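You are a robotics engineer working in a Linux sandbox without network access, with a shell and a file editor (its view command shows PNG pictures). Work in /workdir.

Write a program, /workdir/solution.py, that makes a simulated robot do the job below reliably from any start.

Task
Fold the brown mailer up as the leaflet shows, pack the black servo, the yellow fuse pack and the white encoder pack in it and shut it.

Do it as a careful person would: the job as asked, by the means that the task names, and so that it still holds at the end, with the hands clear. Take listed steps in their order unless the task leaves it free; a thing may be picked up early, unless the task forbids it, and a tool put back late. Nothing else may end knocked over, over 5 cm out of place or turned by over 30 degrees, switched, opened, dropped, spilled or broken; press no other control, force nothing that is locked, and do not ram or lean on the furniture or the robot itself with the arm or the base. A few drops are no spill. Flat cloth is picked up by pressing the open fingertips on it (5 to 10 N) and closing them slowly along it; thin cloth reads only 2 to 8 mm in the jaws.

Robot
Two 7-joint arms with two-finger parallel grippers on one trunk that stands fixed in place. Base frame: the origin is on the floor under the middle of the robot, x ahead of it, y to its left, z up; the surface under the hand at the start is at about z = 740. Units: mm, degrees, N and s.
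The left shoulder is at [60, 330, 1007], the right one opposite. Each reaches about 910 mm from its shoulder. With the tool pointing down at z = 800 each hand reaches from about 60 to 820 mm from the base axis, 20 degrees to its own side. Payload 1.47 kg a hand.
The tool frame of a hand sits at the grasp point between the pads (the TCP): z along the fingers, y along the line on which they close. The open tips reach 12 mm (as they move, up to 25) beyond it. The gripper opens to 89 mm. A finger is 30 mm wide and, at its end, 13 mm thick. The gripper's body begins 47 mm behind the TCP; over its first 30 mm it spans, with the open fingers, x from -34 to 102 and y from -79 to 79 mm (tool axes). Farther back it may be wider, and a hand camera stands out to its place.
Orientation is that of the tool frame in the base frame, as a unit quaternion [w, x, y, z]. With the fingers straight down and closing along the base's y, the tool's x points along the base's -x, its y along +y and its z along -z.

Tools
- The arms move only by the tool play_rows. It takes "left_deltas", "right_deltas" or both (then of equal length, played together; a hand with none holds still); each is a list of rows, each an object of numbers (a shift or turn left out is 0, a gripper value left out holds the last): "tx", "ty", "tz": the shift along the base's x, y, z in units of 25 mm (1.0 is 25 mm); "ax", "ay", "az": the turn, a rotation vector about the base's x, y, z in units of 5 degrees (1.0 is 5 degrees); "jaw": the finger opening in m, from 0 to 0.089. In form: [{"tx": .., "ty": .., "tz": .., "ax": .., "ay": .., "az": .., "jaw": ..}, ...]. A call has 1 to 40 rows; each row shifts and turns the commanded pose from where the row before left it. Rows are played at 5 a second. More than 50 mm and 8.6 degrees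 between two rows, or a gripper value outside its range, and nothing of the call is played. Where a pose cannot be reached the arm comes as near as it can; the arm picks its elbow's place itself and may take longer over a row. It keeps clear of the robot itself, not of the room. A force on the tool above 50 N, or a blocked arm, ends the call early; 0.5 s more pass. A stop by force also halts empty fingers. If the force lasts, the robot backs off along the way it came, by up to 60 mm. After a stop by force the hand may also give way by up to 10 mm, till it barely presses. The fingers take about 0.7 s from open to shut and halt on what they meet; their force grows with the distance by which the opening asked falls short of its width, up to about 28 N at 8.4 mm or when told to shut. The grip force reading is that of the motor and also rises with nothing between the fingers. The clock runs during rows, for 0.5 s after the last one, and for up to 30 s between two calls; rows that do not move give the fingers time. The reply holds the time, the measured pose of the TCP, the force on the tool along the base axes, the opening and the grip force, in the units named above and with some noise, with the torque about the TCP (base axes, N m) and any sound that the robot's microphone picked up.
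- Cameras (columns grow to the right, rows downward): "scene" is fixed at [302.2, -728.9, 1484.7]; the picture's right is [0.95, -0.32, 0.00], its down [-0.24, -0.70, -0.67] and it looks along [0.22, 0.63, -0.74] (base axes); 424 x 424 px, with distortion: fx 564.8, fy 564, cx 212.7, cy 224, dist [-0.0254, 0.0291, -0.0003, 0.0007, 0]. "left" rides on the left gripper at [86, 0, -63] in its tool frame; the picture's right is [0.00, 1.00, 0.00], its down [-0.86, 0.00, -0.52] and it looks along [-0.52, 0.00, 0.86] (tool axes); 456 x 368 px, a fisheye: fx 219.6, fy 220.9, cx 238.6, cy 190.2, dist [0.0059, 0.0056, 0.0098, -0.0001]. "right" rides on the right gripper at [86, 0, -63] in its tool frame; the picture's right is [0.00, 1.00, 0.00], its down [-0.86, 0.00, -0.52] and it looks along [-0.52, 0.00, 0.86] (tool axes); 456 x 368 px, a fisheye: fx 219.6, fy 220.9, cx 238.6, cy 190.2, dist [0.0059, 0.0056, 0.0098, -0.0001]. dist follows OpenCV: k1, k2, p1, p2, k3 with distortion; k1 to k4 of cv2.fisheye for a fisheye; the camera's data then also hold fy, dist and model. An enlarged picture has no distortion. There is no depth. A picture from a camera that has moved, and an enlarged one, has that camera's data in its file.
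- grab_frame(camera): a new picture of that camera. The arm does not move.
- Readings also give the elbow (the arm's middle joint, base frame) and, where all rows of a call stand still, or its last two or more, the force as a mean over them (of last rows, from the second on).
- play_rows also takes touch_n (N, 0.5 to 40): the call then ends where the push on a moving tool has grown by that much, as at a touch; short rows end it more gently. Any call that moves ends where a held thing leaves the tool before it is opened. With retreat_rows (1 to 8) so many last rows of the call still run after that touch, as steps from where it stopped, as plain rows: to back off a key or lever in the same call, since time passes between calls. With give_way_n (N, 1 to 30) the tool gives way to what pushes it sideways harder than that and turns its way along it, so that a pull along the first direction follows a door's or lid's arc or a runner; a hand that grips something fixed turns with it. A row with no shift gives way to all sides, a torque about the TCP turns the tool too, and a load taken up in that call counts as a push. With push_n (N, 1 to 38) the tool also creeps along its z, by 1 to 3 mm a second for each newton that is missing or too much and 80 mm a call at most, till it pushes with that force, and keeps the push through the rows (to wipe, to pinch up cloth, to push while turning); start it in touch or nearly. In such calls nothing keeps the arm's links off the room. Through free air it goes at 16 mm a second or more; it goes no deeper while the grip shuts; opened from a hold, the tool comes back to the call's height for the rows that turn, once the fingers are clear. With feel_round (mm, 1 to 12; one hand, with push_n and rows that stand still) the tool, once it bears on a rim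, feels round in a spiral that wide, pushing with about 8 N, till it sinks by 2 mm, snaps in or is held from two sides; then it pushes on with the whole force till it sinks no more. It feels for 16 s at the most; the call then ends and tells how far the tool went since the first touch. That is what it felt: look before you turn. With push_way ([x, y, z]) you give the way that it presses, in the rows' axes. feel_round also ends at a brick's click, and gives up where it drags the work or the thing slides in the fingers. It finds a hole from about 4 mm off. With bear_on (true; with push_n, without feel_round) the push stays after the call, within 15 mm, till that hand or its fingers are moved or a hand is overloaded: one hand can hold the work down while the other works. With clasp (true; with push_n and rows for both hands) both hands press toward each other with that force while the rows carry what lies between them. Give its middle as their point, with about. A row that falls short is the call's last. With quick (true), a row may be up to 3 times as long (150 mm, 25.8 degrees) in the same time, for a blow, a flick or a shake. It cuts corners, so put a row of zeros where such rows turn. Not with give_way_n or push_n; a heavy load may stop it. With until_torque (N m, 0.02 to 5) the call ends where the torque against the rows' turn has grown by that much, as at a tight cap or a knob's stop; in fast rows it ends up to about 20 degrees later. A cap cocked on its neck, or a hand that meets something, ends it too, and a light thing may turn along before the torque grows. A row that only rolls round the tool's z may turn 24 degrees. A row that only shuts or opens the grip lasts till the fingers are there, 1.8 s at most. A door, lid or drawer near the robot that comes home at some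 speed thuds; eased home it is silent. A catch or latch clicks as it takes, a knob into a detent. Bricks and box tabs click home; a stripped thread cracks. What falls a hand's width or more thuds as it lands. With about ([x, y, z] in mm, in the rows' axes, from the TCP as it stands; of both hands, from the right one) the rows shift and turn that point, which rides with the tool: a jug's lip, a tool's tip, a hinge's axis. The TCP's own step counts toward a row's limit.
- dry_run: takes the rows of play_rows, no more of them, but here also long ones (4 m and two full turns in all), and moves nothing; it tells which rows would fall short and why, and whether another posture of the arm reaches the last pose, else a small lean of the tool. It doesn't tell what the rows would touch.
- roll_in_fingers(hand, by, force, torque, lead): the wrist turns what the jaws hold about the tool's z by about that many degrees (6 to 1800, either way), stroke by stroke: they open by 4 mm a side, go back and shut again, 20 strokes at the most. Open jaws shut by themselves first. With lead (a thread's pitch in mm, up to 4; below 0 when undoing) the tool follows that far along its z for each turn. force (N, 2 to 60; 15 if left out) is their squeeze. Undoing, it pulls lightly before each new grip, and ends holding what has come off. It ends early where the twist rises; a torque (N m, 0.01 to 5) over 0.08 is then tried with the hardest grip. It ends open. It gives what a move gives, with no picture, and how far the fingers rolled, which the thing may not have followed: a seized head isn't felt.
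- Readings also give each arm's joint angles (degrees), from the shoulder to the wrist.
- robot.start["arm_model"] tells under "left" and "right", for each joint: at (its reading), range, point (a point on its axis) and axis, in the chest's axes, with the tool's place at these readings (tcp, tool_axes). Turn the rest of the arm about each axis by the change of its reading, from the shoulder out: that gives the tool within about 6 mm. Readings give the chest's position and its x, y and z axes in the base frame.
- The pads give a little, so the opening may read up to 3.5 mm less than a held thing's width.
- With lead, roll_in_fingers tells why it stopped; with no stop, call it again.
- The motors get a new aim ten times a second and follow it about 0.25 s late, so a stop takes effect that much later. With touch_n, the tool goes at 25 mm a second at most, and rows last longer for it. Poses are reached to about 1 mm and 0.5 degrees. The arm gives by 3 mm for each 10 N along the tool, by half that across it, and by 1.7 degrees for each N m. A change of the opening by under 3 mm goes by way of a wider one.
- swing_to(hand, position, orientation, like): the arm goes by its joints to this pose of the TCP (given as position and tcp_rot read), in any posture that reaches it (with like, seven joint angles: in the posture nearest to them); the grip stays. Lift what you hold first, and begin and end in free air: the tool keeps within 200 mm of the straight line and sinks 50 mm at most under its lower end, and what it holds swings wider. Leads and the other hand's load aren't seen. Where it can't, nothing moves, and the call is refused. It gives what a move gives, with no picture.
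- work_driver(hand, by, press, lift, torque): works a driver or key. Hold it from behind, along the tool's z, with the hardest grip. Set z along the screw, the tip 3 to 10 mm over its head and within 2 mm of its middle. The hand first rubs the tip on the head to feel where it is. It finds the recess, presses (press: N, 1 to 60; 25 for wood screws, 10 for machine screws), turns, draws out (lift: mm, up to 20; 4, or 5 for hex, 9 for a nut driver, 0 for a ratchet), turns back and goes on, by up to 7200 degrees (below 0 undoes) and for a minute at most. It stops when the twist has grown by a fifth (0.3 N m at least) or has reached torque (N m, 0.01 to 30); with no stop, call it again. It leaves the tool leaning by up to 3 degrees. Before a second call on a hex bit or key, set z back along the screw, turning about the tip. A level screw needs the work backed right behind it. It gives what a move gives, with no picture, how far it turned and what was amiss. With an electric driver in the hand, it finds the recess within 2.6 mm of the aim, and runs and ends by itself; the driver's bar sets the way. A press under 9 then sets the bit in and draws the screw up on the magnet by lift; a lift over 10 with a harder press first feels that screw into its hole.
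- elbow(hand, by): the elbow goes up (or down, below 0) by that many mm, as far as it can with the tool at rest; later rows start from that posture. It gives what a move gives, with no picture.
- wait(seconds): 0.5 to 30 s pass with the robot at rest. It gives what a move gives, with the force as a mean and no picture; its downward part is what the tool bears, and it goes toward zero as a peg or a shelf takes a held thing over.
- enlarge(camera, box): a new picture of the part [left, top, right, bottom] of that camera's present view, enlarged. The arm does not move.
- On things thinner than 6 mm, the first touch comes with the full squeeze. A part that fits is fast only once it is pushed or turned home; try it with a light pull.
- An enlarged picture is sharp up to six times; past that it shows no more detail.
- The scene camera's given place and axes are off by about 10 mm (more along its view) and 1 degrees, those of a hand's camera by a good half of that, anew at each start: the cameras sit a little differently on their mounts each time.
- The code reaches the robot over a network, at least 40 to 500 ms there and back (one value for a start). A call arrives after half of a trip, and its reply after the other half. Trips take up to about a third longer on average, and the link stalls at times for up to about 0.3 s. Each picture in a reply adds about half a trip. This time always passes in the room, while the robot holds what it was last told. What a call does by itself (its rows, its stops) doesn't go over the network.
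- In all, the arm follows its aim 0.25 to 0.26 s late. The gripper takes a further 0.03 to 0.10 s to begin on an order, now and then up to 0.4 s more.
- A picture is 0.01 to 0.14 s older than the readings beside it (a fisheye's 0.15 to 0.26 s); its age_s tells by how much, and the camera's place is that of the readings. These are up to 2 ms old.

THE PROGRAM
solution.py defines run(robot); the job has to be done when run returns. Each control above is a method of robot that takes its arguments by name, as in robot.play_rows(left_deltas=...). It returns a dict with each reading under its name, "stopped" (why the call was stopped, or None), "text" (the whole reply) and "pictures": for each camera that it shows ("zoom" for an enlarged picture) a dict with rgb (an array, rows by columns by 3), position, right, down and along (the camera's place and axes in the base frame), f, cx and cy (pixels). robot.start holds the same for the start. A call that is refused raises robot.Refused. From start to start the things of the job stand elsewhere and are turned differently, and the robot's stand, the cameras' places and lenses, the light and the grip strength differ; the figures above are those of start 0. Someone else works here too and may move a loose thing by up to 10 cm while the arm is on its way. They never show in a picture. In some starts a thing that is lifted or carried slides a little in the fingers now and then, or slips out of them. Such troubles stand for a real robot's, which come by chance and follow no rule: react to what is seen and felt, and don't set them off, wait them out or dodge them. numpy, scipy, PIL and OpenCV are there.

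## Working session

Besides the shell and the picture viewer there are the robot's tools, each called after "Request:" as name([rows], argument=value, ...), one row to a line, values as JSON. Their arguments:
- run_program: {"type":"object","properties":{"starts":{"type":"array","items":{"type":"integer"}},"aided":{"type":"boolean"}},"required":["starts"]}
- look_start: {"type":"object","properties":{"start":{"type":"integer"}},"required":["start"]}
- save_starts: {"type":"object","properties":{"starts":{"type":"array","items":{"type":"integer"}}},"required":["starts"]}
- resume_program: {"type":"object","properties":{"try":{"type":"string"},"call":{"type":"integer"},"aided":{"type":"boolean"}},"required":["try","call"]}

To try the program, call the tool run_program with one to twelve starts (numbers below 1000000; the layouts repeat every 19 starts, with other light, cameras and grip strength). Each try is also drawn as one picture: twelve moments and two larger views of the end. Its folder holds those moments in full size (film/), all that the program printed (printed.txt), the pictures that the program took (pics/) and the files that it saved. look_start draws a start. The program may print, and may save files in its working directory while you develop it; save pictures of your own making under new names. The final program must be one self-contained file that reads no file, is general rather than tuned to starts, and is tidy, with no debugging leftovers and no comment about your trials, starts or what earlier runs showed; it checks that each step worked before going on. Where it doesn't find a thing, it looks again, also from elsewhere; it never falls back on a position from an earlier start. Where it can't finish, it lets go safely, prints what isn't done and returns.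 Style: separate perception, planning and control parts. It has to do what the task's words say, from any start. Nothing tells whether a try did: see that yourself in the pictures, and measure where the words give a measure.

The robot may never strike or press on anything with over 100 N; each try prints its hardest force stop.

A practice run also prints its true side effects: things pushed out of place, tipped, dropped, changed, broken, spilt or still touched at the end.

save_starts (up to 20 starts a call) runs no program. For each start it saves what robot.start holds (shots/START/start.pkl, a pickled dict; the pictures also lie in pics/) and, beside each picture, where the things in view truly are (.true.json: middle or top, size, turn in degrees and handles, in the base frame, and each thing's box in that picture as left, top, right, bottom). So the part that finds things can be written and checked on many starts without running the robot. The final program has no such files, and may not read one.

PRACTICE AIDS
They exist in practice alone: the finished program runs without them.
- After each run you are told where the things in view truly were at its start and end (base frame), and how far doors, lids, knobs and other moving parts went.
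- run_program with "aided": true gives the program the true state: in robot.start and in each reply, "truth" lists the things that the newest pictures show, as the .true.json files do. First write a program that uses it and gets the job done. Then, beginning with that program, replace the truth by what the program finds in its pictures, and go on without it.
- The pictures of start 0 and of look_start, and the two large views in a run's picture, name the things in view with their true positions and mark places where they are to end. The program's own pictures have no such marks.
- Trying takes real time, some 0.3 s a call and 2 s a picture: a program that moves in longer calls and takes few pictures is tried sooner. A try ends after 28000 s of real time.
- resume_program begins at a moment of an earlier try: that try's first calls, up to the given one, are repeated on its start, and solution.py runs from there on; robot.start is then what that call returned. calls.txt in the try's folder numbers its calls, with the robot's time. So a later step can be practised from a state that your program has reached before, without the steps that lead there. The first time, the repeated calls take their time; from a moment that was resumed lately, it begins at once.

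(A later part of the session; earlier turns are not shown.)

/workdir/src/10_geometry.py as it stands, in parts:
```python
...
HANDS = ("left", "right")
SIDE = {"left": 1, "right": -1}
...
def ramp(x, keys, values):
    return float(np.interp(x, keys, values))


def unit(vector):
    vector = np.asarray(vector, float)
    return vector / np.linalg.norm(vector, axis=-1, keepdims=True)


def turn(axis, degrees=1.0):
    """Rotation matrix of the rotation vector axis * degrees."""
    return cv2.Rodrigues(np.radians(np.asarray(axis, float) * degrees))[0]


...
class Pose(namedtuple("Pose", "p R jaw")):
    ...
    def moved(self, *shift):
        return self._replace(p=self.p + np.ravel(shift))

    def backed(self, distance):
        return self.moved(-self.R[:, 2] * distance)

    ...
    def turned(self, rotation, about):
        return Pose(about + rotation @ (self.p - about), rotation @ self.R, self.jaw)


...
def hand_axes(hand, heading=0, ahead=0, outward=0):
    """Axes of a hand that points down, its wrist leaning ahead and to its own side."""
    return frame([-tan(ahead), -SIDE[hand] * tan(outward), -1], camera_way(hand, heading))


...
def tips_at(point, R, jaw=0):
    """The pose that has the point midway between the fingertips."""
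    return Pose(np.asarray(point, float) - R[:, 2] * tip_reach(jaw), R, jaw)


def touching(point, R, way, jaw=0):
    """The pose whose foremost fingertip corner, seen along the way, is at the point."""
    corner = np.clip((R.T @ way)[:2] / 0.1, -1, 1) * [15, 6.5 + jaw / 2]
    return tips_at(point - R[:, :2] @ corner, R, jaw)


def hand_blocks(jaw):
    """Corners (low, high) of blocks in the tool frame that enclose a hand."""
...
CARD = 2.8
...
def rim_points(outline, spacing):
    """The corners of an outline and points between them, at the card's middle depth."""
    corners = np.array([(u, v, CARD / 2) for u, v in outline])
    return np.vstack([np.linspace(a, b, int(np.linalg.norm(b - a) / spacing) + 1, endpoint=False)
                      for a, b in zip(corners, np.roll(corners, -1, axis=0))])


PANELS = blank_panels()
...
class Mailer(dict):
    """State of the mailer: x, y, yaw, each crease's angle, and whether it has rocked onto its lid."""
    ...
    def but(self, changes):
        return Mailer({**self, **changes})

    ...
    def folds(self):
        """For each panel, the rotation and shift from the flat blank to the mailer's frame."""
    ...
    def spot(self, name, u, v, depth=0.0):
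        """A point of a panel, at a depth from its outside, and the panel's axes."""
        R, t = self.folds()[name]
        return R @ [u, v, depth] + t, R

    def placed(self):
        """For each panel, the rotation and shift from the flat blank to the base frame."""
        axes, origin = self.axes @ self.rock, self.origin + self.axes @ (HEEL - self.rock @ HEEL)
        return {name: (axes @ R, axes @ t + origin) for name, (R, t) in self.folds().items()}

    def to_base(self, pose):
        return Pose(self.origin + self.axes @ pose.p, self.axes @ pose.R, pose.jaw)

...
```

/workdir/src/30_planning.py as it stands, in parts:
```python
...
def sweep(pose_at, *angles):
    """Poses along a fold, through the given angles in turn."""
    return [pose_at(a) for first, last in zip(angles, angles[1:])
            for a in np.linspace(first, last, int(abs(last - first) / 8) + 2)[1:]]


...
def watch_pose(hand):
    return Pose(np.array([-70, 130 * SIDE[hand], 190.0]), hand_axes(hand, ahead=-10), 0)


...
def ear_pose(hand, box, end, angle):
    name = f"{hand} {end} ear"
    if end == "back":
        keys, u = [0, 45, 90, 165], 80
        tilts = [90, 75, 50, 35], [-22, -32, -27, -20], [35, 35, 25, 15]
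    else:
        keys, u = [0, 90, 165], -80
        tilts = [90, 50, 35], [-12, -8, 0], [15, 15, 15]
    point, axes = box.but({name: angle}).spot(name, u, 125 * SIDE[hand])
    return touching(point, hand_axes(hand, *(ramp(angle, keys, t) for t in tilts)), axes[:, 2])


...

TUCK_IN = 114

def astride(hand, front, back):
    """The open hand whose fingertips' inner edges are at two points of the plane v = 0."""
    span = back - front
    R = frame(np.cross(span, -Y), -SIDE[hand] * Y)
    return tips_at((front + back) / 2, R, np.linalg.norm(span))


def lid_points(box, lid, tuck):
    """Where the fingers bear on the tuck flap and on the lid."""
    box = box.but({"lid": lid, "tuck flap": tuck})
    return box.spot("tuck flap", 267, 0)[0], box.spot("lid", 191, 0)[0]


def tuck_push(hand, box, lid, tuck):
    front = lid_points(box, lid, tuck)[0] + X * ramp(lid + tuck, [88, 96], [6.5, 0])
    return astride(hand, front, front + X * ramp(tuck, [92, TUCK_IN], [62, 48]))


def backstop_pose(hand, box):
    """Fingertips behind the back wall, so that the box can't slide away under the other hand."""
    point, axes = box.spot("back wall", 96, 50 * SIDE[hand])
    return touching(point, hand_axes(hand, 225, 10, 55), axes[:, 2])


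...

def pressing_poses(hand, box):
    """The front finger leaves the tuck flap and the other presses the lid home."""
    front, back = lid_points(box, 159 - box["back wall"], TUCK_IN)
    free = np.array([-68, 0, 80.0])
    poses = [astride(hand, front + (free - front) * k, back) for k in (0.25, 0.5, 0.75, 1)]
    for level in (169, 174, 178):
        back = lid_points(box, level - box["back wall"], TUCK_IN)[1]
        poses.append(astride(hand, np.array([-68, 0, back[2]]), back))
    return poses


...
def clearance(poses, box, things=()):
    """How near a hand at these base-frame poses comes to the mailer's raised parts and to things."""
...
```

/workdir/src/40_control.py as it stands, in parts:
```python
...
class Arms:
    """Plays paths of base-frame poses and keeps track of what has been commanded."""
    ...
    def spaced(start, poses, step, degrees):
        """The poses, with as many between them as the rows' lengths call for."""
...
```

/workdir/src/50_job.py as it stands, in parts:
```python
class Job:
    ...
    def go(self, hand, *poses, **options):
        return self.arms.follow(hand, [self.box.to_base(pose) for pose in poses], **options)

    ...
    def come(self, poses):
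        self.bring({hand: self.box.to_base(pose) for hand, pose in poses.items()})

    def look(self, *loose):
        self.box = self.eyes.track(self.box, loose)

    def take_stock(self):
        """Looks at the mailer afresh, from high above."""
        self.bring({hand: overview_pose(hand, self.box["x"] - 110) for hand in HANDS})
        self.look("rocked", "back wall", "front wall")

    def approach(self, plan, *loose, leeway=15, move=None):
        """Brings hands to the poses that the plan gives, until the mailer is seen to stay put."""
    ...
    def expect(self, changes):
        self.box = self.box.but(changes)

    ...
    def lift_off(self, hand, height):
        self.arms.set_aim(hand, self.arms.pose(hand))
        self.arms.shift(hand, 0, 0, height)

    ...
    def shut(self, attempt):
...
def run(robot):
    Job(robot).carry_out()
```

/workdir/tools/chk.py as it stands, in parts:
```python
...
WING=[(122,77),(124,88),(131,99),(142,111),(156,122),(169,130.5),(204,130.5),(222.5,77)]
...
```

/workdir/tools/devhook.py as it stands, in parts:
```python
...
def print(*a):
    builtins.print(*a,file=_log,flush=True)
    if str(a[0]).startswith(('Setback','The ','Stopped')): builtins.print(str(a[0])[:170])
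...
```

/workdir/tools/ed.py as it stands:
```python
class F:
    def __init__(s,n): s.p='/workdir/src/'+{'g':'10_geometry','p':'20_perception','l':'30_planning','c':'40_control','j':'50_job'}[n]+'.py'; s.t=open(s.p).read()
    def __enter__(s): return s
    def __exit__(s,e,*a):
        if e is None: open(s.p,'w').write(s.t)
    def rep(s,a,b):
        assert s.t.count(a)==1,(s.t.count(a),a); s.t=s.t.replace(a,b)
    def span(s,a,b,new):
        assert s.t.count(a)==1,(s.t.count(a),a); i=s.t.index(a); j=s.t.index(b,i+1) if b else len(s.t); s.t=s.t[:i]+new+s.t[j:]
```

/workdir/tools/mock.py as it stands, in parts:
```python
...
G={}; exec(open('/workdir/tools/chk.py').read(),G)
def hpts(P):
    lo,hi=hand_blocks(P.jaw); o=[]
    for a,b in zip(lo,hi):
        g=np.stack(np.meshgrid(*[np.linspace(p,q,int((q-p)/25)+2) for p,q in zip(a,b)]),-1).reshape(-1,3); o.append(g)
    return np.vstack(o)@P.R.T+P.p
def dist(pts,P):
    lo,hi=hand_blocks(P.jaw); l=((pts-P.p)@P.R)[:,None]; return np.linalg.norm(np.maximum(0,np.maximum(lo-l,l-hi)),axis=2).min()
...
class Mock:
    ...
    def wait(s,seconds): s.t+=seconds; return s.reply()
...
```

View /workdir/runs/057_start20/film.png

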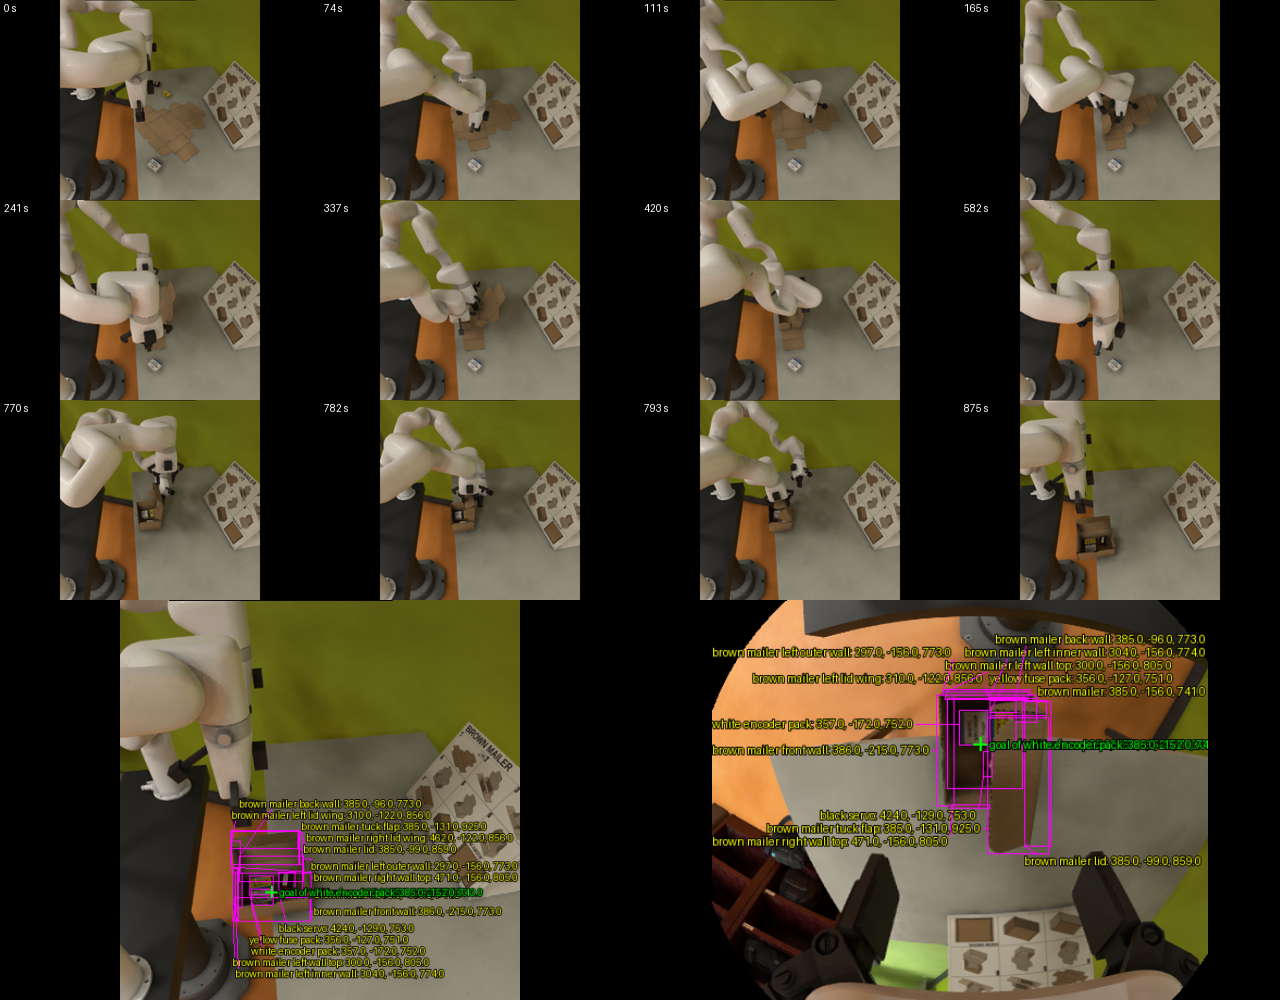

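```bash
cd /workdir && for d in runs/057_start*; do echo "== $d"; grep "  S r" $d/log.txt | head -4 | tail -3| sed 's/ wg [0-9]* [0-9]*//' | cut -c4-110; done; for d in runs/056_start{2,3,4,5}; do echo "== $d"; grep "  S [rf]" $d/log.txt | sed 's/ wg [0-9]* [0-9]*//' | cut -c4-110 | sed -n '2,6p;8,10p'; done
```

```text
== runs/057_start19
S r15     d(-1.7 -0.9 1.4) r-0.00 bw86 lid30 tuck113 tip-fw(33,57) [[0, 0, 0], [-1, 0, 3]]
S r1      d(-1.7 -0.9 1.5) r-0.00 bw86 lid30 tuck112 tip-fw(33,58) [[0, 0, 0], [0, -1, 3]]
S r7      d(-0.2 -1.7 1.2) r-0.00 bw86 lid70 tuck115 tip-fw(18,-11) [[1, 0, 1], [-3, -1, 2]]
== runs/057_start20
S r15     d(-28.5 -3.7 0.2) r-0.00 bw85 lid5 tuck122 tip-fw(69,80) [[0, -1, 0], [1, 0, 3]]
S r1      d(-38.0 -4.0 -0.0) r0.00 bw85 lid1 tuck128 tip-fw(78,79) [[0, 0, 0], [0, -1, 0]]
S r7      d(-61.7 -1.9 -0.7) r0.21 bw83 lid53 tuck93 tip-fw(5,33) [[0, 0, 0], [-1, -4, 19]]
== runs/057_start25
S r15     d(-1.8 -2.3 1.5) r-0.00 bw86 lid30 tuck110 tip-fw(31,59) [[0, 0, 0], [-1, 0, 3]]
S r1      d(-3.4 -1.9 0.5) r0.00 bw86 lid31 tuck111 tip-fw(30,56) [[0, 0, 0], [0, 0, 4]]
S r7      d(-1.9 -2.4 -0.0) r-0.00 bw86 lid71 tuck113 tip-fw(17,-14) [[0, 0, 1], [-2, 1, 2]]
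== runs/057_start27
S r15     d(-3.8 -2.7 0.8) r-0.00 bw85 lid27 tuck116 tip-fw(40,60) [[0, 0, 0], [-1, 1, 3]]
S r1      d(-5.3 -2.4 -0.1) r-0.00 bw85 lid28 tuck119 tip-fw(41,57) [[0, 0, 0], [0, 0, 5]]
S r7      d(-3.4 -3.0 -0.4) r-0.00 bw86 lid72 tuck120 tip-fw(24,-14) [[0, 0, 1], [-1, 1, 2]]
== runs/057_start28
S r15     d(-4.7 -1.8 1.5) r-0.00 bw86 lid25 tuck116 tip-fw(40,62) [[0, 0, 0], [-1, -1, 4]]
S r1      d(-7.0 -1.2 0.4) r-0.00 bw88 lid23 tuck120 tip-fw(40,58) [[1, -1, 0], [1, 0, 3]]
S r7      d(-6.0 -1.5 -0.1) r-0.00 bw89 lid65 tuck124 tip-fw(23,-8) [[0, 0, 0], [-1, 2, 2]]
== runs/057_start3
S r15     d(-0.5 -2.0 1.7) r-0.00 bw86 lid29 tuck113 tip-fw(34,58) [[0, 0, 0], [0, 0, 4]]
S r1      d(-3.2 0.1 -0.0) r-0.00 bw87 lid28 tuck116 tip-fw(35,56) [[-1, 0, 0], [0, -1, 2]]
S r7      d(-0.5 -0.9 0.0) r-0.00 bw88 lid70 tuck116 tip-fw(18,-14) [[0, 0, -1], [0, 0, 1]]
== runs/057_start30
S r15     d(-25.7 -1.9 -0.1) r-0.00 bw87 lid6 tuck125 tip-fw(66,76) [[0, -1, -1], [1, 0, 2]]
S r1      d(-32.6 -2.3 -0.1) r0.00 bw87 lid5 tuck133 tip-fw(73,71) [[0, -1, 0], [1, 0, -2]]
S r7      d(-36.4 -2.4 -0.1) r0.00 bw91 lid37 tuck132 tip-fw(34,31) [[-1, 0, 1], [-3, -4, 10]]
== runs/057_start31
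S r15     d(-2.6 -3.4 1.5) r0.00 bw86 lid19 tuck106 tip-fw(41,79) [[0, 0, 0], [-1, 0, 3]]
S r1      d(-32.5 -4.3 0.3) r0.00 bw86 lid-0 tuck119 tip-fw(75,87) [[0, 0, 1], [1, 0, 4]]
S r7      d(-36.3 -4.4 -0.2) r-0.00 bw88 lid39 tuck133 tip-fw(39,32) [[0, 0, 0], [0, -2, 6]]
== runs/057_start32
S r15     d(-1.2 -1.0 0.3) r-0.00 bw85 lid28 tuck114 tip-fw(38,60) [[0, 0, 0], [-1, 0, 4]]
S r1      d(-33.9 -3.2 -0.4) r-0.00 bw85 lid1 tuck124 tip-fw(78,82) [[0, 0, 0], [1, 0, 4]]
S r7      d(-36.6 -2.5 -0.1) r-0.00 bw89 lid39 tuck131 tip-fw(37,31) [[1, 0, 0], [-2, -2, 10]]
== runs/057_start33
S r15     d(-3.6 -0.9 1.1) r-0.00 bw85 lid27 tuck122 tip-fw(43,55) [[0, 0, 0], [-2, 0, 4]]
S r1      d(-36.8 -1.3 0.1) r-0.00 bw86 lid1 tuck128 tip-fw(77,79) [[0, 0, 0], [1, 0, 3]]
S r7      d(-68.7 1.7 -1.2) r0.27 bw83 lid57 tuck102 tip-fw(9,20) [[0, 0, 0], [-2, -5, 21]]
== runs/057_start36
S r15     d(-2.4 -2.9 1.8) r-0.00 bw85 lid27 tuck115 tip-fw(39,61) [[0, 0, 0], [-1, 0, 5]]
S r1      d(-40.7 -4.7 -0.3) r0.00 bw85 lid-1 tuck127 tip-fw(82,81) [[0, 0, 0], [0, 0, 0]]
S r7      d(-72.1 -4.5 -0.7) r0.26 bw83 lid54 tuck104 tip-fw(14,25) [[0, 0, 0], [-1, -4, 19]]
== runs/057_start7
S r15     d(-2.0 -1.0 1.4) r-0.00 bw86 lid29 tuck114 tip-fw(35,58) [[0, 1, 0], [0, 0, 3]]
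S r1      d(-2.5 -1.0 1.0) r-0.00 bw87 lid29 tuck116 tip-fw(33,55) [[0, 0, 0], [1, 0, 4]]
S r7      d(-0.5 -1.8 0.1) r-0.00 bw88 lid70 tuck116 tip-fw(18,-15) [[1, 0, 0], [-2, 0, 3]]
== runs/056_start2
S r10     d(0.6 -1.2 0.6) r0.00 bw84 lid13 tuck84 tip-fw(48,109) [[0, 0, 0], [2, -1, 2]]
S r5      d(0.9 -0.7 0.7) r-0.00 bw86 lid34 tuck109 tip-fw(25,53) [[0, 0, 0], [-1, 0, 4]]
S r1      d(3.1 -1.5 -0.1) r-0.00 bw86 lid33 tuck106 tip-fw(24,57) [[0, 0, 0], [-1, 0, 3]]
S r4      d(4.5 -1.7 0.1) r-0.00 bw86 lid54 tuck106 tip-fw(10,18) [[0, 0, 0], [0, -1, 1]]
S r4      d(9.9 -1.6 0.3) r-0.00 bw86 lid37 tuck98 tip-fw(16,56) [[0, 0, 0], [-1, -1, 2]]
S r1      d(-0.9 -1.4 0.4) r-0.00 bw86 lid26 tuck62 tip-fw(20,109) [[0, -1, 0], [0, 1, 1]]
S r15     d(-0.6 -1.0 0.2) r0.00 bw86 lid39 tuck106 tip-fw(19,47) [[2, -1, 0], [-2, 1, 3]]
S r1      d(-0.4 -1.5 0.4) r-0.00 bw86 lid39 tuck106 tip-fw(19,46) [[1, 0, 0], [-2, 0, 2]]
== runs/056_start3
S r10     d(2.7 -2.2 0.1) r-0.00 bw85 lid13 tuck84 tip-fw(46,108) [[0, -1, 1], [1, -1, 1]]
S r5      d(2.6 -2.1 0.1) r-0.00 bw86 lid36 tuck106 tip-fw(22,52) [[-1, -1, 0], [-1, -1, 3]]
S r1      d(4.3 -1.7 -0.3) r-0.00 bw86 lid34 tuck106 tip-fw(23,55) [[0, 0, 0], [0, 0, 3]]
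S r4      d(5.1 -3.5 -0.3) r-0.00 bw87 lid56 tuck106 tip-fw(8,14) [[0, 0, 0], [-1, 1, 3]]
S r4      d(11.9 -2.5 -0.1) r-0.00 bw87 lid39 tuck96 tip-fw(10,52) [[0, 0, 0], [-1, 0, 2]]
S r1      d(-3.1 -2.0 0.3) r-0.00 bw87 lid29 tuck62 tip-fw(13,103) [[0, 0, 0], [0, 0, -1]]
S r15     d(-2.4 -1.8 0.3) r-0.00 bw87 lid40 tuck107 tip-fw(17,44) [[1, 0, 0], [-2, -1, 2]]
S r1      d(-2.7 -1.7 0.4) r0.00 bw87 lid40 tuck107 tip-fw(18,43) [[1, 0, 0], [-3, -1, 2]]
== runs/056_start4
S r10     d(1.2 -1.3 0.3) r0.00 bw85 lid14 tuck82 tip-fw(47,109) [[0, 0, 0], [0, 0, 3]]
S r5      d(1.5 -0.4 0.2) r0.00 bw86 lid37 tuck104 tip-fw(18,51) [[0, 0, -1], [-1, 0, 3]]
S r1      d(5.4 -0.7 0.0) r0.00 bw86 lid38 tuck98 tip-fw(14,54) [[0, 0, 0], [-2, 0, 3]]
S r4      d(9.8 -1.8 0.1) r-0.00 bw87 lid59 tuck93 tip-fw(-3,14) [[1, 0, 0], [-2, -1, 2]]
S r4      d(17.5 -1.7 0.0) r0.00 bw87 lid43 tuck81 tip-fw(-1,57) [[0, 0, 0], [-1, -1, 2]]
S r1      d(-0.8 -0.8 0.1) r-0.00 bw87 lid31 tuck57 tip-fw(11,104) [[0, 0, -1], [0, 0, 0]]
S r15     d(0.9 -1.0 0.2) r0.00 bw87 lid40 tuck100 tip-fw(13,47) [[2, 0, 1], [-2, 0, 3]]
S r1      d(1.2 -1.1 0.2) r-0.00 bw87 lid40 tuck101 tip-fw(13,48) [[2, 0, 0], [-2, 0, 2]]
== runs/056_start5
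S r10     d(-0.7 -0.4 0.5) r0.00 bw84 lid13 tuck83 tip-fw(52,111) [[-1, 0, 0], [1, 0, 2]]
S r5      d(-0.7 -0.2 0.4) r-0.00 bw85 lid35 tuck107 tip-fw(25,53) [[0, 0, -1], [-2, 0, 4]]
S r1      d(0.1 0.5 0.3) r-0.00 bw85 lid32 tuck108 tip-fw(29,59) [[0, 0, 0], [-1, -1, 3]]
S r4      d(1.8 -0.5 0.4) r-0.00 bw86 lid54 tuck107 tip-fw(12,20) [[0, 1, 0], [-1, 1, 3]]
S r4      d(5.7 -1.4 0.0) r-0.00 bw86 lid35 tuck100 tip-fw(19,58) [[0, -2, 0], [-1, 0, 2]]
S r1      d(-3.2 -1.2 0.4) r-0.00 bw86 lid26 tuck62 tip-fw(22,109) [[-1, -1, 1], [0, 0, 0]]
S r15     d(-2.8 -1.6 0.3) r-0.00 bw86 lid40 tuck108 tip-fw(21,45) [[1, 0, 0], [-3, 0, 2]]
S r1      d(-2.6 -1.7 0.4) r-0.00 bw86 lid40 tuck108 tip-fw(21,45) [[1, 0, 0], [-2, -1, 3]]
```

```bash
cd /workdir && sed -n '/^# ---- The lid/,/^# ---- Packing/p' old/src_054/30_planning.py; sed -n '/    def shut/,/^def run/p' old/src_054/50_job.py
```

```text
# ---- The lid

TUCK_IN = 110


def astride(hand, front, back):
    """The open hand whose fingertips' inner edges are at two points of the plane v = 0."""
    span = back - front
    R = frame(np.cross(span, -Y), -SIDE[hand] * Y)
    return tips_at((front + back) / 2, R, np.linalg.norm(span))


def lid_points(box, lid, tuck):
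    """Where the fingers bear on the tuck flap and on the lid."""
    box = box.but({"lid": lid, "tuck flap": tuck})
    return box.spot("tuck flap", 267, 0)[0], box.spot("lid", 191, 0)[0]


def tuck_push(hand, box, lid, tuck):
    front = lid_points(box, lid, tuck)[0] + X * ramp(lid + tuck, [88, 96], [6.5, 0])
    return astride(hand, front, front + X * ramp(tuck, [92, TUCK_IN], [62, 48]))


def shutting_poses(hand, box):
    """Bends the tuck flap in, then lowers lid and flap between the fingers into the box."""
    rest = box["tuck flap"]
    keys, lids, tucks = [0, 16, 60, 90], [1, 1, 10, 36], [rest - 16, rest, 90, TUCK_IN]
    bend = [tuck_push(hand, box, ramp(k, keys, lids), ramp(k, keys, tucks))
            for k in np.linspace(0, 90, 16)]
    last = 159 - box["back wall"]
    lower = [astride(hand, *lid_points(box, lid, TUCK_IN)) for lid in np.linspace(36, last, 8)]
    front, back = lid_points(box, last, TUCK_IN)
    free = np.array([-68, 0, 80.0])
    lower += [astride(hand, front + (free - front) * k, back) for k in (0.25, 0.5, 0.75, 1)]
    for level in (169, 174, 178):
        back = lid_points(box, level - box["back wall"], TUCK_IN)[1]
        lower.append(astride(hand, np.array([-68, 0, back[2]]), back))
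    return bend, lower


# ---- Packing
    def shut(self, attempt):
        hand = "right"
        self.approach(lambda: {hand: shutting_poses(hand, self.box)[0][0].moved(0, 0, 45)}, "tuck flap")
        bend, lower = shutting_poses(hand, self.box)
        self.go(hand, bend[0])
        self.go(hand, *bend[1:], step=8, still=1)
        self.go(hand, lower[0], still=2)
        self.go(hand, *lower[1:8], step=8, still=1)
        self.go(hand, *lower[8:12], step=6, still=2)
        self.go(hand, *lower[12:], step=3, still=2)
        self.arms.wait(3)
        self.lift_off(hand, 80)
        self.expect({"lid": 177 - self.box["back wall"], "tuck flap": 88})
        self.come({hand: watch_pose(hand), "left": watch_pose("left")})
        self.look("lid")
        if self.box["lid"] + self.box["back wall"] > 172:
            self.done.add("shut")


def run(robot):
```

```bash
cd /workdir && cat > tools/sect.sh <<'EOF'
# sect.sh RUNDIR from to
sed -n "/## $2/,/## $3/p" /workdir/runs/$1/log.txt | grep -v '^   swing\|^   Q' | sed 's/ [LR][oi]w=[0-9]*//g;s/ [LR]wt=[0-9]*//g;s/; the commanded pose is now the measured one//' | cut -c1-${4:-190}
EOF
sh tools/sect.sh 057_start27 "fold the right ears" "roll the left" 260; sh tools/sect.sh 057_start33 "make room" "crease"; python3 tools/scan.py 057 | grep -v "shut\|^==$" | cut -c1-150 | grep -v "ag0.[789][0-9] \[ *-\?[0-4]\.[0-9]* .*\] *$"
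```

```text
## fold the right ears in t332
  v20 t344 ag0.97 (474.0,-21.9,0.3) Lfe=-12 Rfe=-12 bw=72 fw=85 | err [ 0.2  1.3 -0.3] 
  v21 t353 ag0.95 (474.6,-22.3,-0.1) Lfe=-12 Rfe=-12 bw=70 fw=88 | err [ 0.3  1.2 -0.4] 
  v22 t406 ag0.90 (474.4,-22.3,-0.1) Lfe=-12 Rfe=92 Rbe=94 bw=59 fw=87 | err [ 0.5  1.1 -0.3] 
## fold the left ears in t406
  v23 t425 ag0.93 (473.1,-21.9,-0.0) Lfe=-12 Rfe=92 Rbe=94 bw=59 fw=86 | err [-0.8  1.5 -0.2] 
  v24 t434 ag0.93 (472.9,-22.2,-0.5) Lfe=-12 Rfe=92 Rbe=94 bw=59 fw=88 | err [-1.3  1.7 -0.4] 
   ! t442 ['stopped in row 5 (left hand): the force on the tool passed its limit at 50 N (the readings are from after the stop)'] 
Setback while trying to fold the left ears in: stopped in row 5 (left hand): the force on the tool passed its limit at 50 N (the readings are from after the stop)
  v25 t464 ag0.98 (474.1,-23.2,-0.0) Lfe=-12 Rfe=92 Rbe=94 bw=70 fw=87 | err [-0.1  1.5  0. ] 
  v26 t482 ag0.94 (472.9,-23.3,-0.3) Lfe=-12 Rfe=92 Rbe=94 bw=70 fw=86 | err [-1.4  1.4 -0.1] Lbe-6
  v27 t492 ag0.89 (472.1,-23.8,-0.7) Lfe=-12 Rfe=92 Rbe=94 bw=69 fw=88 | err [-1.5  1.3 -0.4] Lbe-6
  v28 t542 ag0.93 (472.0,-23.8,-0.5) Lfe=94 Lbe=92 Rfe=92 Rbe=94 bw=61 fw=87 | err [-1.   1.3 -0.2] 
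## roll the left side in t542
## make room for the blank t17
  v6 black servo ([415.0, 159.0, 0.0], (40, 36, 20)) err [-1.  1. -1.] tilt 0
  v7 black servo ([413.0, 160.0, 178.0], (40, 36, 20)) err [-3.  2. -2.] tilt 0
    held black servo 0.1 lean 0 head 0
Setback while trying to make room for the blank: the black servo isn't in the fingers
  v8 t76 ag0.98 (422.4,-145.2,19.0)  | err [ 0.9 -0.5  0.2] 
  v9 yellow fuse pack ([335.0, 174.0, 57.0], (56, 36, 17)) err [-0. -0. -2.] tilt 0
  v10 yellow fuse pack ([335.0, 172.0, 58.0], (56, 36, 17)) err [ 0. -2. -0.] tilt 0
    held yellow fuse pack 35.9 lean 0 head 57
    held yellow fuse pack 35.9 lean 0 head 120
  v11 yellow fuse pack ([560.0, 278.0, 120.0], (56, 36, 17)) err [-0. -1.  0.] tilt 0
  v12 black servo ([444.0, 94.0, -2.0], (40, 36, 20)) err [-1.  4. -0.] tilt 0
  v13 black servo ([445.0, 92.0, 178.0], (40, 36, 20)) err [-0.  2. -0.] tilt 0
  v14 black servo ([445.0, 92.0, 180.0], (40, 36, 20)) err [-0.  2.  1.] tilt 0
    held black servo 40.4 lean 0 head -2
    held black servo 40.4 lean 0 head 30
  v15 black servo ([455.0, 320.0, 29.0], (40, 36, 20)) err [-4.  1.  0.] tilt 0
## crease the back wall t150
== 057_start3 {'crease back wall': 7}
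  057_start7
  {'crease back wall': 6}
== 057_start19 {}
  057_start20
  {'crease back wall': 5}
  raise front wall: v12 ag0.96 [-0.8  0.1 -0.1] fw+9
  bend tuck flap: v47 ag0.91 [-2.3 -0.6  0.3] tuck+7
    v49 t817 LOST (414.6,-144.1,90.4) Lfe=90 Lbe=90 Llidg=93 Rfe=90 Rbe=90 Rlidg=90 bw=83 fw=87 Low=90 Lwt=85 Liw=94 Row=90 Rwt=81 Riw=98 tuck=99 lid=
    v50 t831 LOST (385.2,-155.9,90.1) Lfe=90 Lbe=90 Llidg=93 Rfe=90 Rbe=90 Rlidg=90 bw=83 fw=86 Low=90 Lwt=85 Liw=94 Row=89 Rwt=81 Riw=94 tuck=58 lid=
    v51 t846 LOST (385.1,-155.8,90.1) Lfe=90 Lbe=90 Llidg=93 Rfe=90 Rbe=90 Rlidg=90 bw=83 fw=86 Low=90 Lwt=85 Liw=94 Row=89 Rwt=81 Riw=94 tuck=58 lid=
    v52 t859 LOST (385.1,-155.8,90.1) Lfe=90 Lbe=90 Llidg=93 Rfe=90 Rbe=90 Rlidg=90 bw=83 fw=86 Low=90 Lwt=85 Liw=94 Row=89 Rwt=81 Riw=94 tuck=58 lid=
  057_start25
  {'crease back wall': 6}
  crease back wall:! t161 [] [[-0, -0, 0], [-1, 0, 24]]
  roll right side in: v30 ag0.79 [5.4 0.2 0.8] 
  057_start27
  {'crease back wall': 5, 'fold left ears in': 6}
  find mailer and things:  v5 white encoder pack None [541.0, -477.0, 749.0]
  find mailer and things:  v6 white encoder pack None [541.0, -477.0, 749.0]
  fold left ears in:! t442 ['stopped in row 5 (left hand): the force on the tool passed its limit at 50 N (the readings are from after the stop); the 
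  Setback while trying to fold the left ears in: stopped in row 5 (left hand): the force on the tool passed its limit at 50 N (the readings are from a
  roll right side in: v34 ag0.79 [8.9 1.9 1.4] 
  bend tuck flap: v55 ag0.93 [-1.   0.4  0.3] tuck+6
  057_start28
  {}
  find mailer and things:  v5 white encoder pack None [613.0, -462.0, 749.0]
  find mailer and things:  v6 white encoder pack None [613.0, -462.0, 749.0]
  057_start30
  057_start31
  057_start32
  raise front wall: v12 ag0.96 [ 1.1 -1.   0.1] fw+7
  bend tuck flap: v48 ag0.68 [ 0.2 -0.5  0.2] 
  057_start33
  Setback while trying to make room for the blank: the black servo isn't in the fingers
  raise front wall: v22 ag0.91 [-0.4  0.5  0.2] fw-6
  057_start36
  fold left lid wing in: v46 ag0.90 [ 5.2  0.3 -0.5] 
```

```bash
cd /workdir && awk '{print}' runs/057_start27/calls.txt | grep -n " 4[34][0-9]\.[0-9]" | cut -c1-200 | head -12; ls runs/057_start27/film | head -20; cat > /tmp/ear.py <<'EOF'
import sys; sys.argv=['x']
exec(open('/workdir/tools/mock.py').read().split("if __name__")[0])
for bw in (72,65,59,54):
    box=Mailer(x=474,y=-22,yaw=0,**{'back wall':bw,'front wall':88})
    print(bw,[ (a,int(hpts(box.to_base(ear_pose('left',box,'back',a).moved(14*(a==0),0,0)))[:,2].min()-740)) for a in (0,1,15,30,45,60,90,120,168)])
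EOF
python3 /tmp/ear.py; grep -h -A1 "fold the left ears" runs/05[467]*/log.txt | grep -o "bw=[0-9]*" | sort | uniq -c | tr '\n' ' '
```

```text
160:160 431.2 s play_rows
161:161 432.9 s play_rows
162:162 434.3 s play_rows
163:163 434.8 s grab_frame
164:164 435.6 s grab_frame
165:165 438.2 s play_rows
166:166 440.1 s play_rows
167:167 442.0 s play_rows
168:168 443.9 s play_rows
169:169 445.1 s play_rows
170:170 446.7 s play_rows
171:171 448.1 s play_rows
00_0s.png
01_80s.png
02_128s.png
03_184s.png
04_263s.png
05_371s.png
06_577s.png
07_797s.png
08_998s.png
09_1010s.png
10_1021s.png
11_1051s.png
72 [(0, 8), (1, 8), (15, 13), (30, 18), (45, 23), (60, 23), (90, 28), (120, 28), (168, 18)]
65 [(0, 7), (1, 7), (15, 13), (30, 19), (45, 25), (60, 24), (90, 32), (120, 31), (168, 18)]
59 [(0, 6), (1, 6), (15, 13), (30, 20), (45, 26), (60, 25), (90, 34), (120, 33), (168, 18)]
54 [(0, 4), (1, 5), (15, 12), (30, 20), (45, 25), (60, 26), (90, 36), (120, 34), (168, 17)]
```

```bash
cd /workdir && cat > /tmp/ear.py <<'EOF'
import sys; sys.argv=['x']
exec(open('/workdir/tools/mock.py').read().split("if __name__")[0])
def dense(n,sp=1.0):
    c=np.float32(PANELS[n].outline); lo,hi=c.min(0),c.max(0)
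    g=[(u,v,0) for u in np.arange(lo[0],hi[0]+1,sp*2) for v in np.arange(lo[1],hi[1]+1,sp*2) if cv2.pointPolygonTest(c,(float(u),float(v)),False)>=0]
    r=rim_points(PANELS[n].outline,sp); return np.vstack([g,r*[1,1,0],r*[1,1,2]])
EAR=dense('left back ear'); WING=dense('left lid wing',2)
def sd(pts,P):
    lo,hi=hand_blocks(0); l=((pts-P.p)@P.R)[:,None]; q=np.maximum(lo-l,l-hi)
    d=np.linalg.norm(np.maximum(q,0),axis=2)+np.minimum(q.max(2),0); i,k=np.unravel_index(d.argmin(),d.shape); return d[i,k],i,k
def study(pose_fn,bw,shift=(0,0,0),verbose=True):
    box=Mailer({'back wall':bw,'front wall':88}); a=0; out=[]
    st=pose_fn(box,0).moved(14,0,0); path=Arms.spaced(st,[st]+sweep(lambda x:pose_fn(box,x),0,100),4,3)
    def ear(a): R,t=box.but({'left back ear':a}).folds()['left back ear']; return EAR@R.T+t
    R,t=box.folds()['left lid wing']; W=WING@R.T+t; wing=99; low=99; d0=sd(ear(0),st.moved(*shift))[0]
    for P in path:
        P=P.moved(*shift); wing=min(wing,sd(W,P)[0]); low=min(low,hpts(P)[:,2].min())
        n=0
        while sd(ear(a),P)[0]<0.3 and n<40: a+=0.5; n+=1
        d,i,k=sd(ear(a),P)
        if n:
            E=ear(a); g=np.array([sd(E+e*0.05,P)[0]-d for e in np.eye(3)]); m=unit(ear(a+0.2)[i]-E[i])
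            out.append((int(a),int(np.degrees(np.arccos(np.clip(unit(g)@m,-1,1)))),k,'JAM'*(n==40)))
    return 'gap0 %.0f wing %.0f low %.0f '%(d0,wing,low)+' '.join('%d:%d/%d%s'%o for o in out[::2][:9])
if __name__=='__main__':
  for bw in (70,59):
    for sh in ((0,0,0),(-1.3,1.7,0),(2,-2,0)): print(bw,sh,study(lambda b,a:ear_pose('left',b,'back',a),bw,sh))
EOF
python3 /tmp/ear.py
```

```text
70 (0, 0, 0) gap0 1 wing 18 low 8 4:58/0 12:39/0 18:21/0 24:20/0 30:16/0 36:27/0 42:19/0 48:10/0 54:4/0
70 (-1.3, 1.7, 0) gap0 1 wing 20 low 8 3:32/0 11:58/0 18:32/0 24:19/0 29:16/0 35:27/0 41:9/0 47:12/0 54:4/0
70 (2, -2, 0) gap0 1 wing 15 low 8 4:65/0 12:35/0 19:23/0 24:21/0 30:17/0 36:16/0 42:19/0 49:10/0 55:18/0
59 (0, 0, 0) gap0 -1 wing 24 low 6 3:62/0 11:40/0 17:39/0 23:25/0 28:22/0 34:26/0 40:19/0 46:12/0 51:6/4
59 (-1.3, 1.7, 0) gap0 -1 wing 25 low 6 2:39/0 10:51/0 16:46/0 22:26/0 27:27/0 33:27/0 39:15/0 45:12/0 50:7/4
59 (2, -2, 0) gap0 -2 wing 21 low 6 4:40/0 11:53/0 18:47/0 23:40/0 29:33/0 35:25/0 41:13/0 47:11/0 52:6/4
```

```bash
cd /workdir && cat > /tmp/ear2.py <<'EOF'
__name__='x'
exec(open('/tmp/ear.py').read())
def mk(a0,a45,o0,o45,u0,h0=90):
    def f(box,angle):
        keys=[0,45,90,165]; less=72-box['back wall']
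        tilts=[h0,75,50,35],[a0+less,a45+less/2,-27,-20],[o0,o45,25,15]
        point,axes=box.but({'left back ear':angle}).spot('left back ear',ramp(angle,[0,45],[u0,80]),125)
        return touching(point,hand_axes('left',*(ramp(angle,keys,t) for t in tilts)),axes[:,2])
    return f
for args in ((-22,-32,35,35,84),(-14,-28,35,35,84),(-16,-28,45,40,84),(-10,-28,45,40,86)):
    for bw in (71,59): print(args,bw,study(mk(*args),bw))
EOF
python3 /tmp/ear2.py
```

```text
(-22, -32, 35, 35, 84) 71 gap0 2 wing 16 low 12 3:40/0 11:45/0 18:27/0 24:18/0 30:35/0 36:13/0 42:20/0 48:12/0 54:5/0
(-22, -32, 35, 35, 84) 59 gap0 2 wing 21 low 8 2:40/0 11:26/0 18:24/0 23:35/0 29:33/0 36:17/0 42:12/0 48:15/0 52:4/0
(-14, -28, 35, 35, 84) 71 gap0 4 wing 11 low 11 4:33/0 12:24/0 19:17/0 25:42/0 32:11/0 38:25/0 44:4/0 50:10/0 57:4/0
(-14, -28, 35, 35, 84) 59 gap0 3 wing 17 low 7 5:23/0 13:19/0 19:38/0 25:40/0 32:23/0 38:9/0 44:13/0 50:6/0 54:1/0
(-16, -28, 45, 40, 84) 71 gap0 5 wing 14 low 7 2:33/0 10:38/0 17:27/0 24:10/0 30:23/0 36:3/0 43:9/0 50:53/0 57:6/0
(-16, -28, 45, 40, 84) 59 gap0 5 wing 21 low 4 3:21/0 10:55/0 16:14/0 20:17/0 27:27/0 33:24/0 40:27/0 47:8/0 52:3/0
(-10, -28, 45, 40, 86) 71 gap0 6 wing 14 low 8 1:24/1 9:60/0 16:31/0 23:28/0 30:10/0 36:15/0 43:2/0 50:53/0 57:6/0
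(-10, -28, 45, 40, 86) 59 gap0 5 wing 18 low 5 2:45/1 9:24/0 15:17/0 20:12/0 24:18/0 29:26/0 33:25/0 37:19/0 43:1/0
```

```bash
cd /workdir && cat > /tmp/e3.py <<'EOF'
exec(open('/workdir/tools/ed.py').read())
with F('l') as f:
    f.span('''    if end == "back":
        keys, u''','''    point, axes = box.but({name: angle}).spot(name, u, 125''','''    if end == "back":
        keys, u, slack = [0, 45, 90, 165], ramp(angle, [0, 45], [84, 80]), 72 - box["back wall"]
        tilts = [90, 75, 50, 35], [slack - 16, slack / 2 - 29, -27, -20], [37, 36, 25, 15]
    else:
        keys, u = [0, 90, 165], -80
        tilts = [90, 50, 35], [-12, -8, 0], [15, 15, 15]
''')
    f.rep('TUCK_IN = 114','TUCK_IN = 111\nROOF = 36')
    f.span('def backstop_pose(','def pressing_poses(','''def side_press(hand):
    """Fingertips on the outer edge of a side wall, leaning out of the lid wing's way."""
    return tips_at([22, 88.5 * SIDE[hand], 66], hand_axes(hand, 0, 8, 36))


def bending_poses(hand, box):
    """One finger bends the tuck flap in, till flap and lid stand like a roof between the fingers."""
    ahead = max(0, box["lid"] + 2 - ROOF)
    lid, tuck, hinge = box["lid"] + 1 - ahead, box["tuck flap"], box.spot("lid", 119, 0, CARD / 2)[0]
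    keys = [0, 16, 60, 90]
    lids, tucks = [lid, lid, lid + (ROOF - lid) / 4, ROOF], [tuck - 16, tuck, 90, TUCK_IN]
    return [tuck_push(hand, box, ramp(k, keys, lids), ramp(k, keys, tucks)).turned(turn(-Y, ahead), hinge)
            for k in np.linspace(0, 90, 16)]


def lowering_poses(hand, box):
    """Lowers that roof till the tuck flap's edge is inside the front wall."""
    lids = np.linspace(max(ROOF, box["lid"] + 2), 159 - box["back wall"], 8)
    return [astride(hand, *lid_points(box, lid, TUCK_IN)) for lid in lids]


''')
with F('j') as f:
    f.span('    def shut(self, attempt):','def run(robot)','''    def shut(self, attempt):
        hand, holder, hold = "right", "left", side_press("left")
        self.approach(lambda: {holder: hold.backed(90).moved(0, 0, 30),
                               hand: bending_poses(hand, self.box)[0].backed(45)},
                      "lid" if attempt else "tuck flap")
        self.go(holder, hold.moved(0, 8, 25))
        self.press(holder, hold, 13)
        bend, lower, press = (poses(hand, self.box)
                              for poses in (bending_poses, lowering_poses, pressing_poses))
        if self.box["lid"] + self.box["back wall"] < 155:
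            self.go(hand, bend[0])
            self.go(hand, *bend[1:], step=8, still=1)
            self.expect({"lid": ROOF, "tuck flap": 62})
            self.go(hand, *lower, step=8, still=1)
            self.go(hand, *press[:4], step=6, still=2)
        else:
            self.go(hand, press[3].backed(25), press[3], step=15)
        self.go(hand, *press[4:], step=3, still=2)
        self.arms.wait(3 + 2 * attempt)
        self.lift_off(hand, 80)
        self.lift_off(holder, 60)
        self.expect({"lid": 177 - self.box["back wall"], "tuck flap": 88})
        self.come({hand: watch_pose(hand), holder: watch_pose(holder)})
        self.look("lid")
        if self.box["lid"] + self.box["back wall"] > 172:
            self.done.add("shut")
        elif self.box["lid"] + self.box["back wall"] < 155:
            self.expect({"tuck flap": 64})


''')
    f.rep('''        self.look("rocked", "back wall", "front wall")''','''        self.look(*(["lid"] if self.box["tuck flap"] > 30 else ["rocked", "back wall", "front wall"]))''')
EOF
python3 /tmp/e3.py && cat > /tmp/sp.py <<'EOF'
import sys; sys.argv=['x']
exec(open('/workdir/tools/mock.py').read().split("if __name__")[0])
base=Mailer(x=480,y=-15,yaw=0,**{'back wall':84,'front wall':86,'tuck flap':47},**{f'{h} {n}':a for h in HANDS for n,a in(('outer wall',90),('wall top',84),('inner wall',96),('front ear',90),('back ear',90),('lid wing',92))})
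def dense(box,names):
    o=[]
    for n,(R,t) in box.placed().items():
        if n not in names: continue
        c=np.float32(PANELS[n].outline); lo,hi=c.min(0),c.max(0)
        g=[(u,v,0) for u in np.arange(lo[0],hi[0]+1,4) for v in np.arange(lo[1],hi[1]+1,4) if cv2.pointPolygonTest(c,(float(u),float(v)),False)>=0]
        o.append(np.vstack([g,rim_points(PANELS[n].outline,3)])@R.T+t)
    return np.vstack(o)
for lid,tuck in ((0,47),(58,64)):
  box=base.but({'lid':lid,'tuck flap':tuck})
  RP=[box.to_base(p) for f in (bending_poses,lowering_poses,pressing_poses) for p in f('right',box)]
  D=np.vstack([dense(box.but({'lid':a,'tuck flap':100}),('lid','left lid wing','tuck flap')) for a in range(0,95,4)])
  for hd,ah,ow,u in ((0,8,36,22),(0,8,42,22),(0,15,36,30),(-8,8,36,30),(0,0,36,22)):
    P=box.to_base(tips_at([u,88.5,66],hand_axes('left',hd,ah,ow))); h=hpts(P)
    S=box.to_base(tips_at([u,88.5,66],hand_axes('left',hd,ah,ow)).backed(90).moved(0,0,30))
    print(lid,hd,ah,ow,u,'hands %.0f standoff %.0f lid %.1f'%(min(dist(h,r) for r in RP),dist(hpts(S),RP[0].backed(45)),dist(D,P)),[(np.round(G['natural']('left',P.moved(dx,dy,0).p,P.R)[0]).astype(int).tolist()) for dx,dy in((45,-30),(-90,50))])
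  print('right q',[np.round(G['natural']('right',r.moved(-40,0,0).p,r.R)[0]).astype(int).tolist() for r in (RP[0].backed(45),RP[0],RP[-8])], 'box clr',clearance([RP[0].backed(45)],box),clearance([RP[0]],box))
EOF
python3 /tmp/sp.py
```

```text
0 0 8 36 22 hands 4 standoff 51 lid 0.0 [[171, -30, -149, 112, 33, 42, 170], [117, -15, -103, 144, 38, 37, 160]]
0 0 8 42 22 hands 4 standoff 71 lid 0.0 [[169, -31, -150, 113, 42, 43, 161], [120, -16, -108, 144, 47, 39, 149]]
0 0 15 36 30 hands 22 standoff 43 lid 0.0 [[-6, 35, 27, 103, 29, 52, 173], [132, -17, -120, 137, 33, 45, 162]]
0 -8 8 36 30 hands 4 standoff 52 lid 0.0 [[171, -31, -150, 110, 32, 43, 164], [121, -16, -107, 143, 37, 37, 153]]
0 0 0 36 22 hands 3 standoff 67 lid 0.0 [[168, -27, -145, 119, 38, 32, 167], [105, -15, -89, 150, 46, 28, 155]]
right q [[-176, -22, -142, 85, -14, 77, -48], [-177, -23, -143, 91, -15, 70, -47], [-24, 15, 74, 140, -81, 39, 25]] box clr 42.04129201042583 13.616606626916113
58 0 8 36 22 hands 23 standoff 83 lid 0.0 [[171, -30, -149, 112, 33, 42, 170], [117, -15, -103, 144, 38, 37, 160]]
58 0 8 42 22 hands 25 standoff 98 lid 0.0 [[169, -31, -150, 113, 42, 43, 161], [120, -16, -108, 144, 47, 39, 149]]
58 0 15 36 30 hands 33 standoff 93 lid 0.0 [[-6, 35, 27, 103, 29, 52, 173], [132, -17, -120, 137, 33, 45, 162]]
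58 -8 8 36 30 hands 28 standoff 93 lid 0.0 [[171, -31, -150, 110, 32, 43, 164], [121, -16, -107, 143, 37, 37, 153]]
58 0 0 36 22 hands 13 standoff 73 lid 0.0 [[168, -27, -145, 119, 38, 32, 167], [105, -15, -89, 150, 46, 28, 155]]
right q [[106, -17, -53, 137, -46, 48, -7], [125, -15, -76, 137, -52, 42, -4], [-24, 15, 74, 140, -81, 39, 25]] box clr 58.983929651624834 21.57341821938291
```

```bash
cd /workdir && python3 - <<'EOF'
s=open('/tmp/sp.py').read()
s=s.replace("((0,8,36,22),(0,8,42,22),(0,15,36,30),(-8,8,36,30),(0,0,36,22))","((270,0,30,10),(270,0,36,10),(255,0,36,10),(240,0,38,10),(240,-8,38,10),(225,0,42,10))")
s=s.replace("P=box.to_base(tips_at([u,88.5,66],hand_axes('left',hd,ah,ow)));","R=hand_axes('left',hd,ah,ow); Q=touching([u,81.5,71],R,-Y); P=box.to_base(Q);")
s=s.replace("S=box.to_base(tips_at([u,88.5,66],hand_axes('left',hd,ah,ow)).backed(90).moved(0,0,30))","S=box.to_base(Q.backed(90).moved(0,0,30))")
s=s.replace("for lid,tuck in ((0,47),(58,64))","for lid,tuck in ((0,47),)")
exec(s)
EOF
```

```text
0 270 0 30 10 hands 0 standoff 63 lid 3.1 [[167, -25, -143, 121, 27, 30, 88], [96, -15, -78, 153, 34, 25, 77]]
0 270 0 36 10 hands 6 standoff 83 lid 3.1 [[167, -26, -144, 121, 39, 31, 75], [99, -15, -83, 152, 47, 28, 63]]
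0 255 0 36 10 hands 16 standoff 83 lid 3.6 [[166, -26, -144, 122, 39, 31, 57], [99, -15, -83, 152, 47, 28, 45]]
0 240 0 38 10 hands 14 standoff 88 lid 3.7 [[167, -27, -145, 121, 43, 32, 35], [103, -15, -88, 151, 50, 29, 23]]
0 240 -8 38 10 hands 12 standoff 87 lid 3.7 [[166, -25, -141, 125, 52, 23, 26], [95, -15, -77, 155, 62, 22, 12]]
0 225 0 42 10 hands 19 standoff 84 lid 3.7 [[167, -28, -146, 120, 49, 34, 11], [109, -15, -96, 150, 56, 32, -1]]
right q [[-176, -22, -142, 85, -14, 77, -48], [-177, -23, -143, 91, -15, 70, -47], [-24, 15, 74, 140, -81, 39, 25]] box clr 42.04129201042583 13.616606626916113
```

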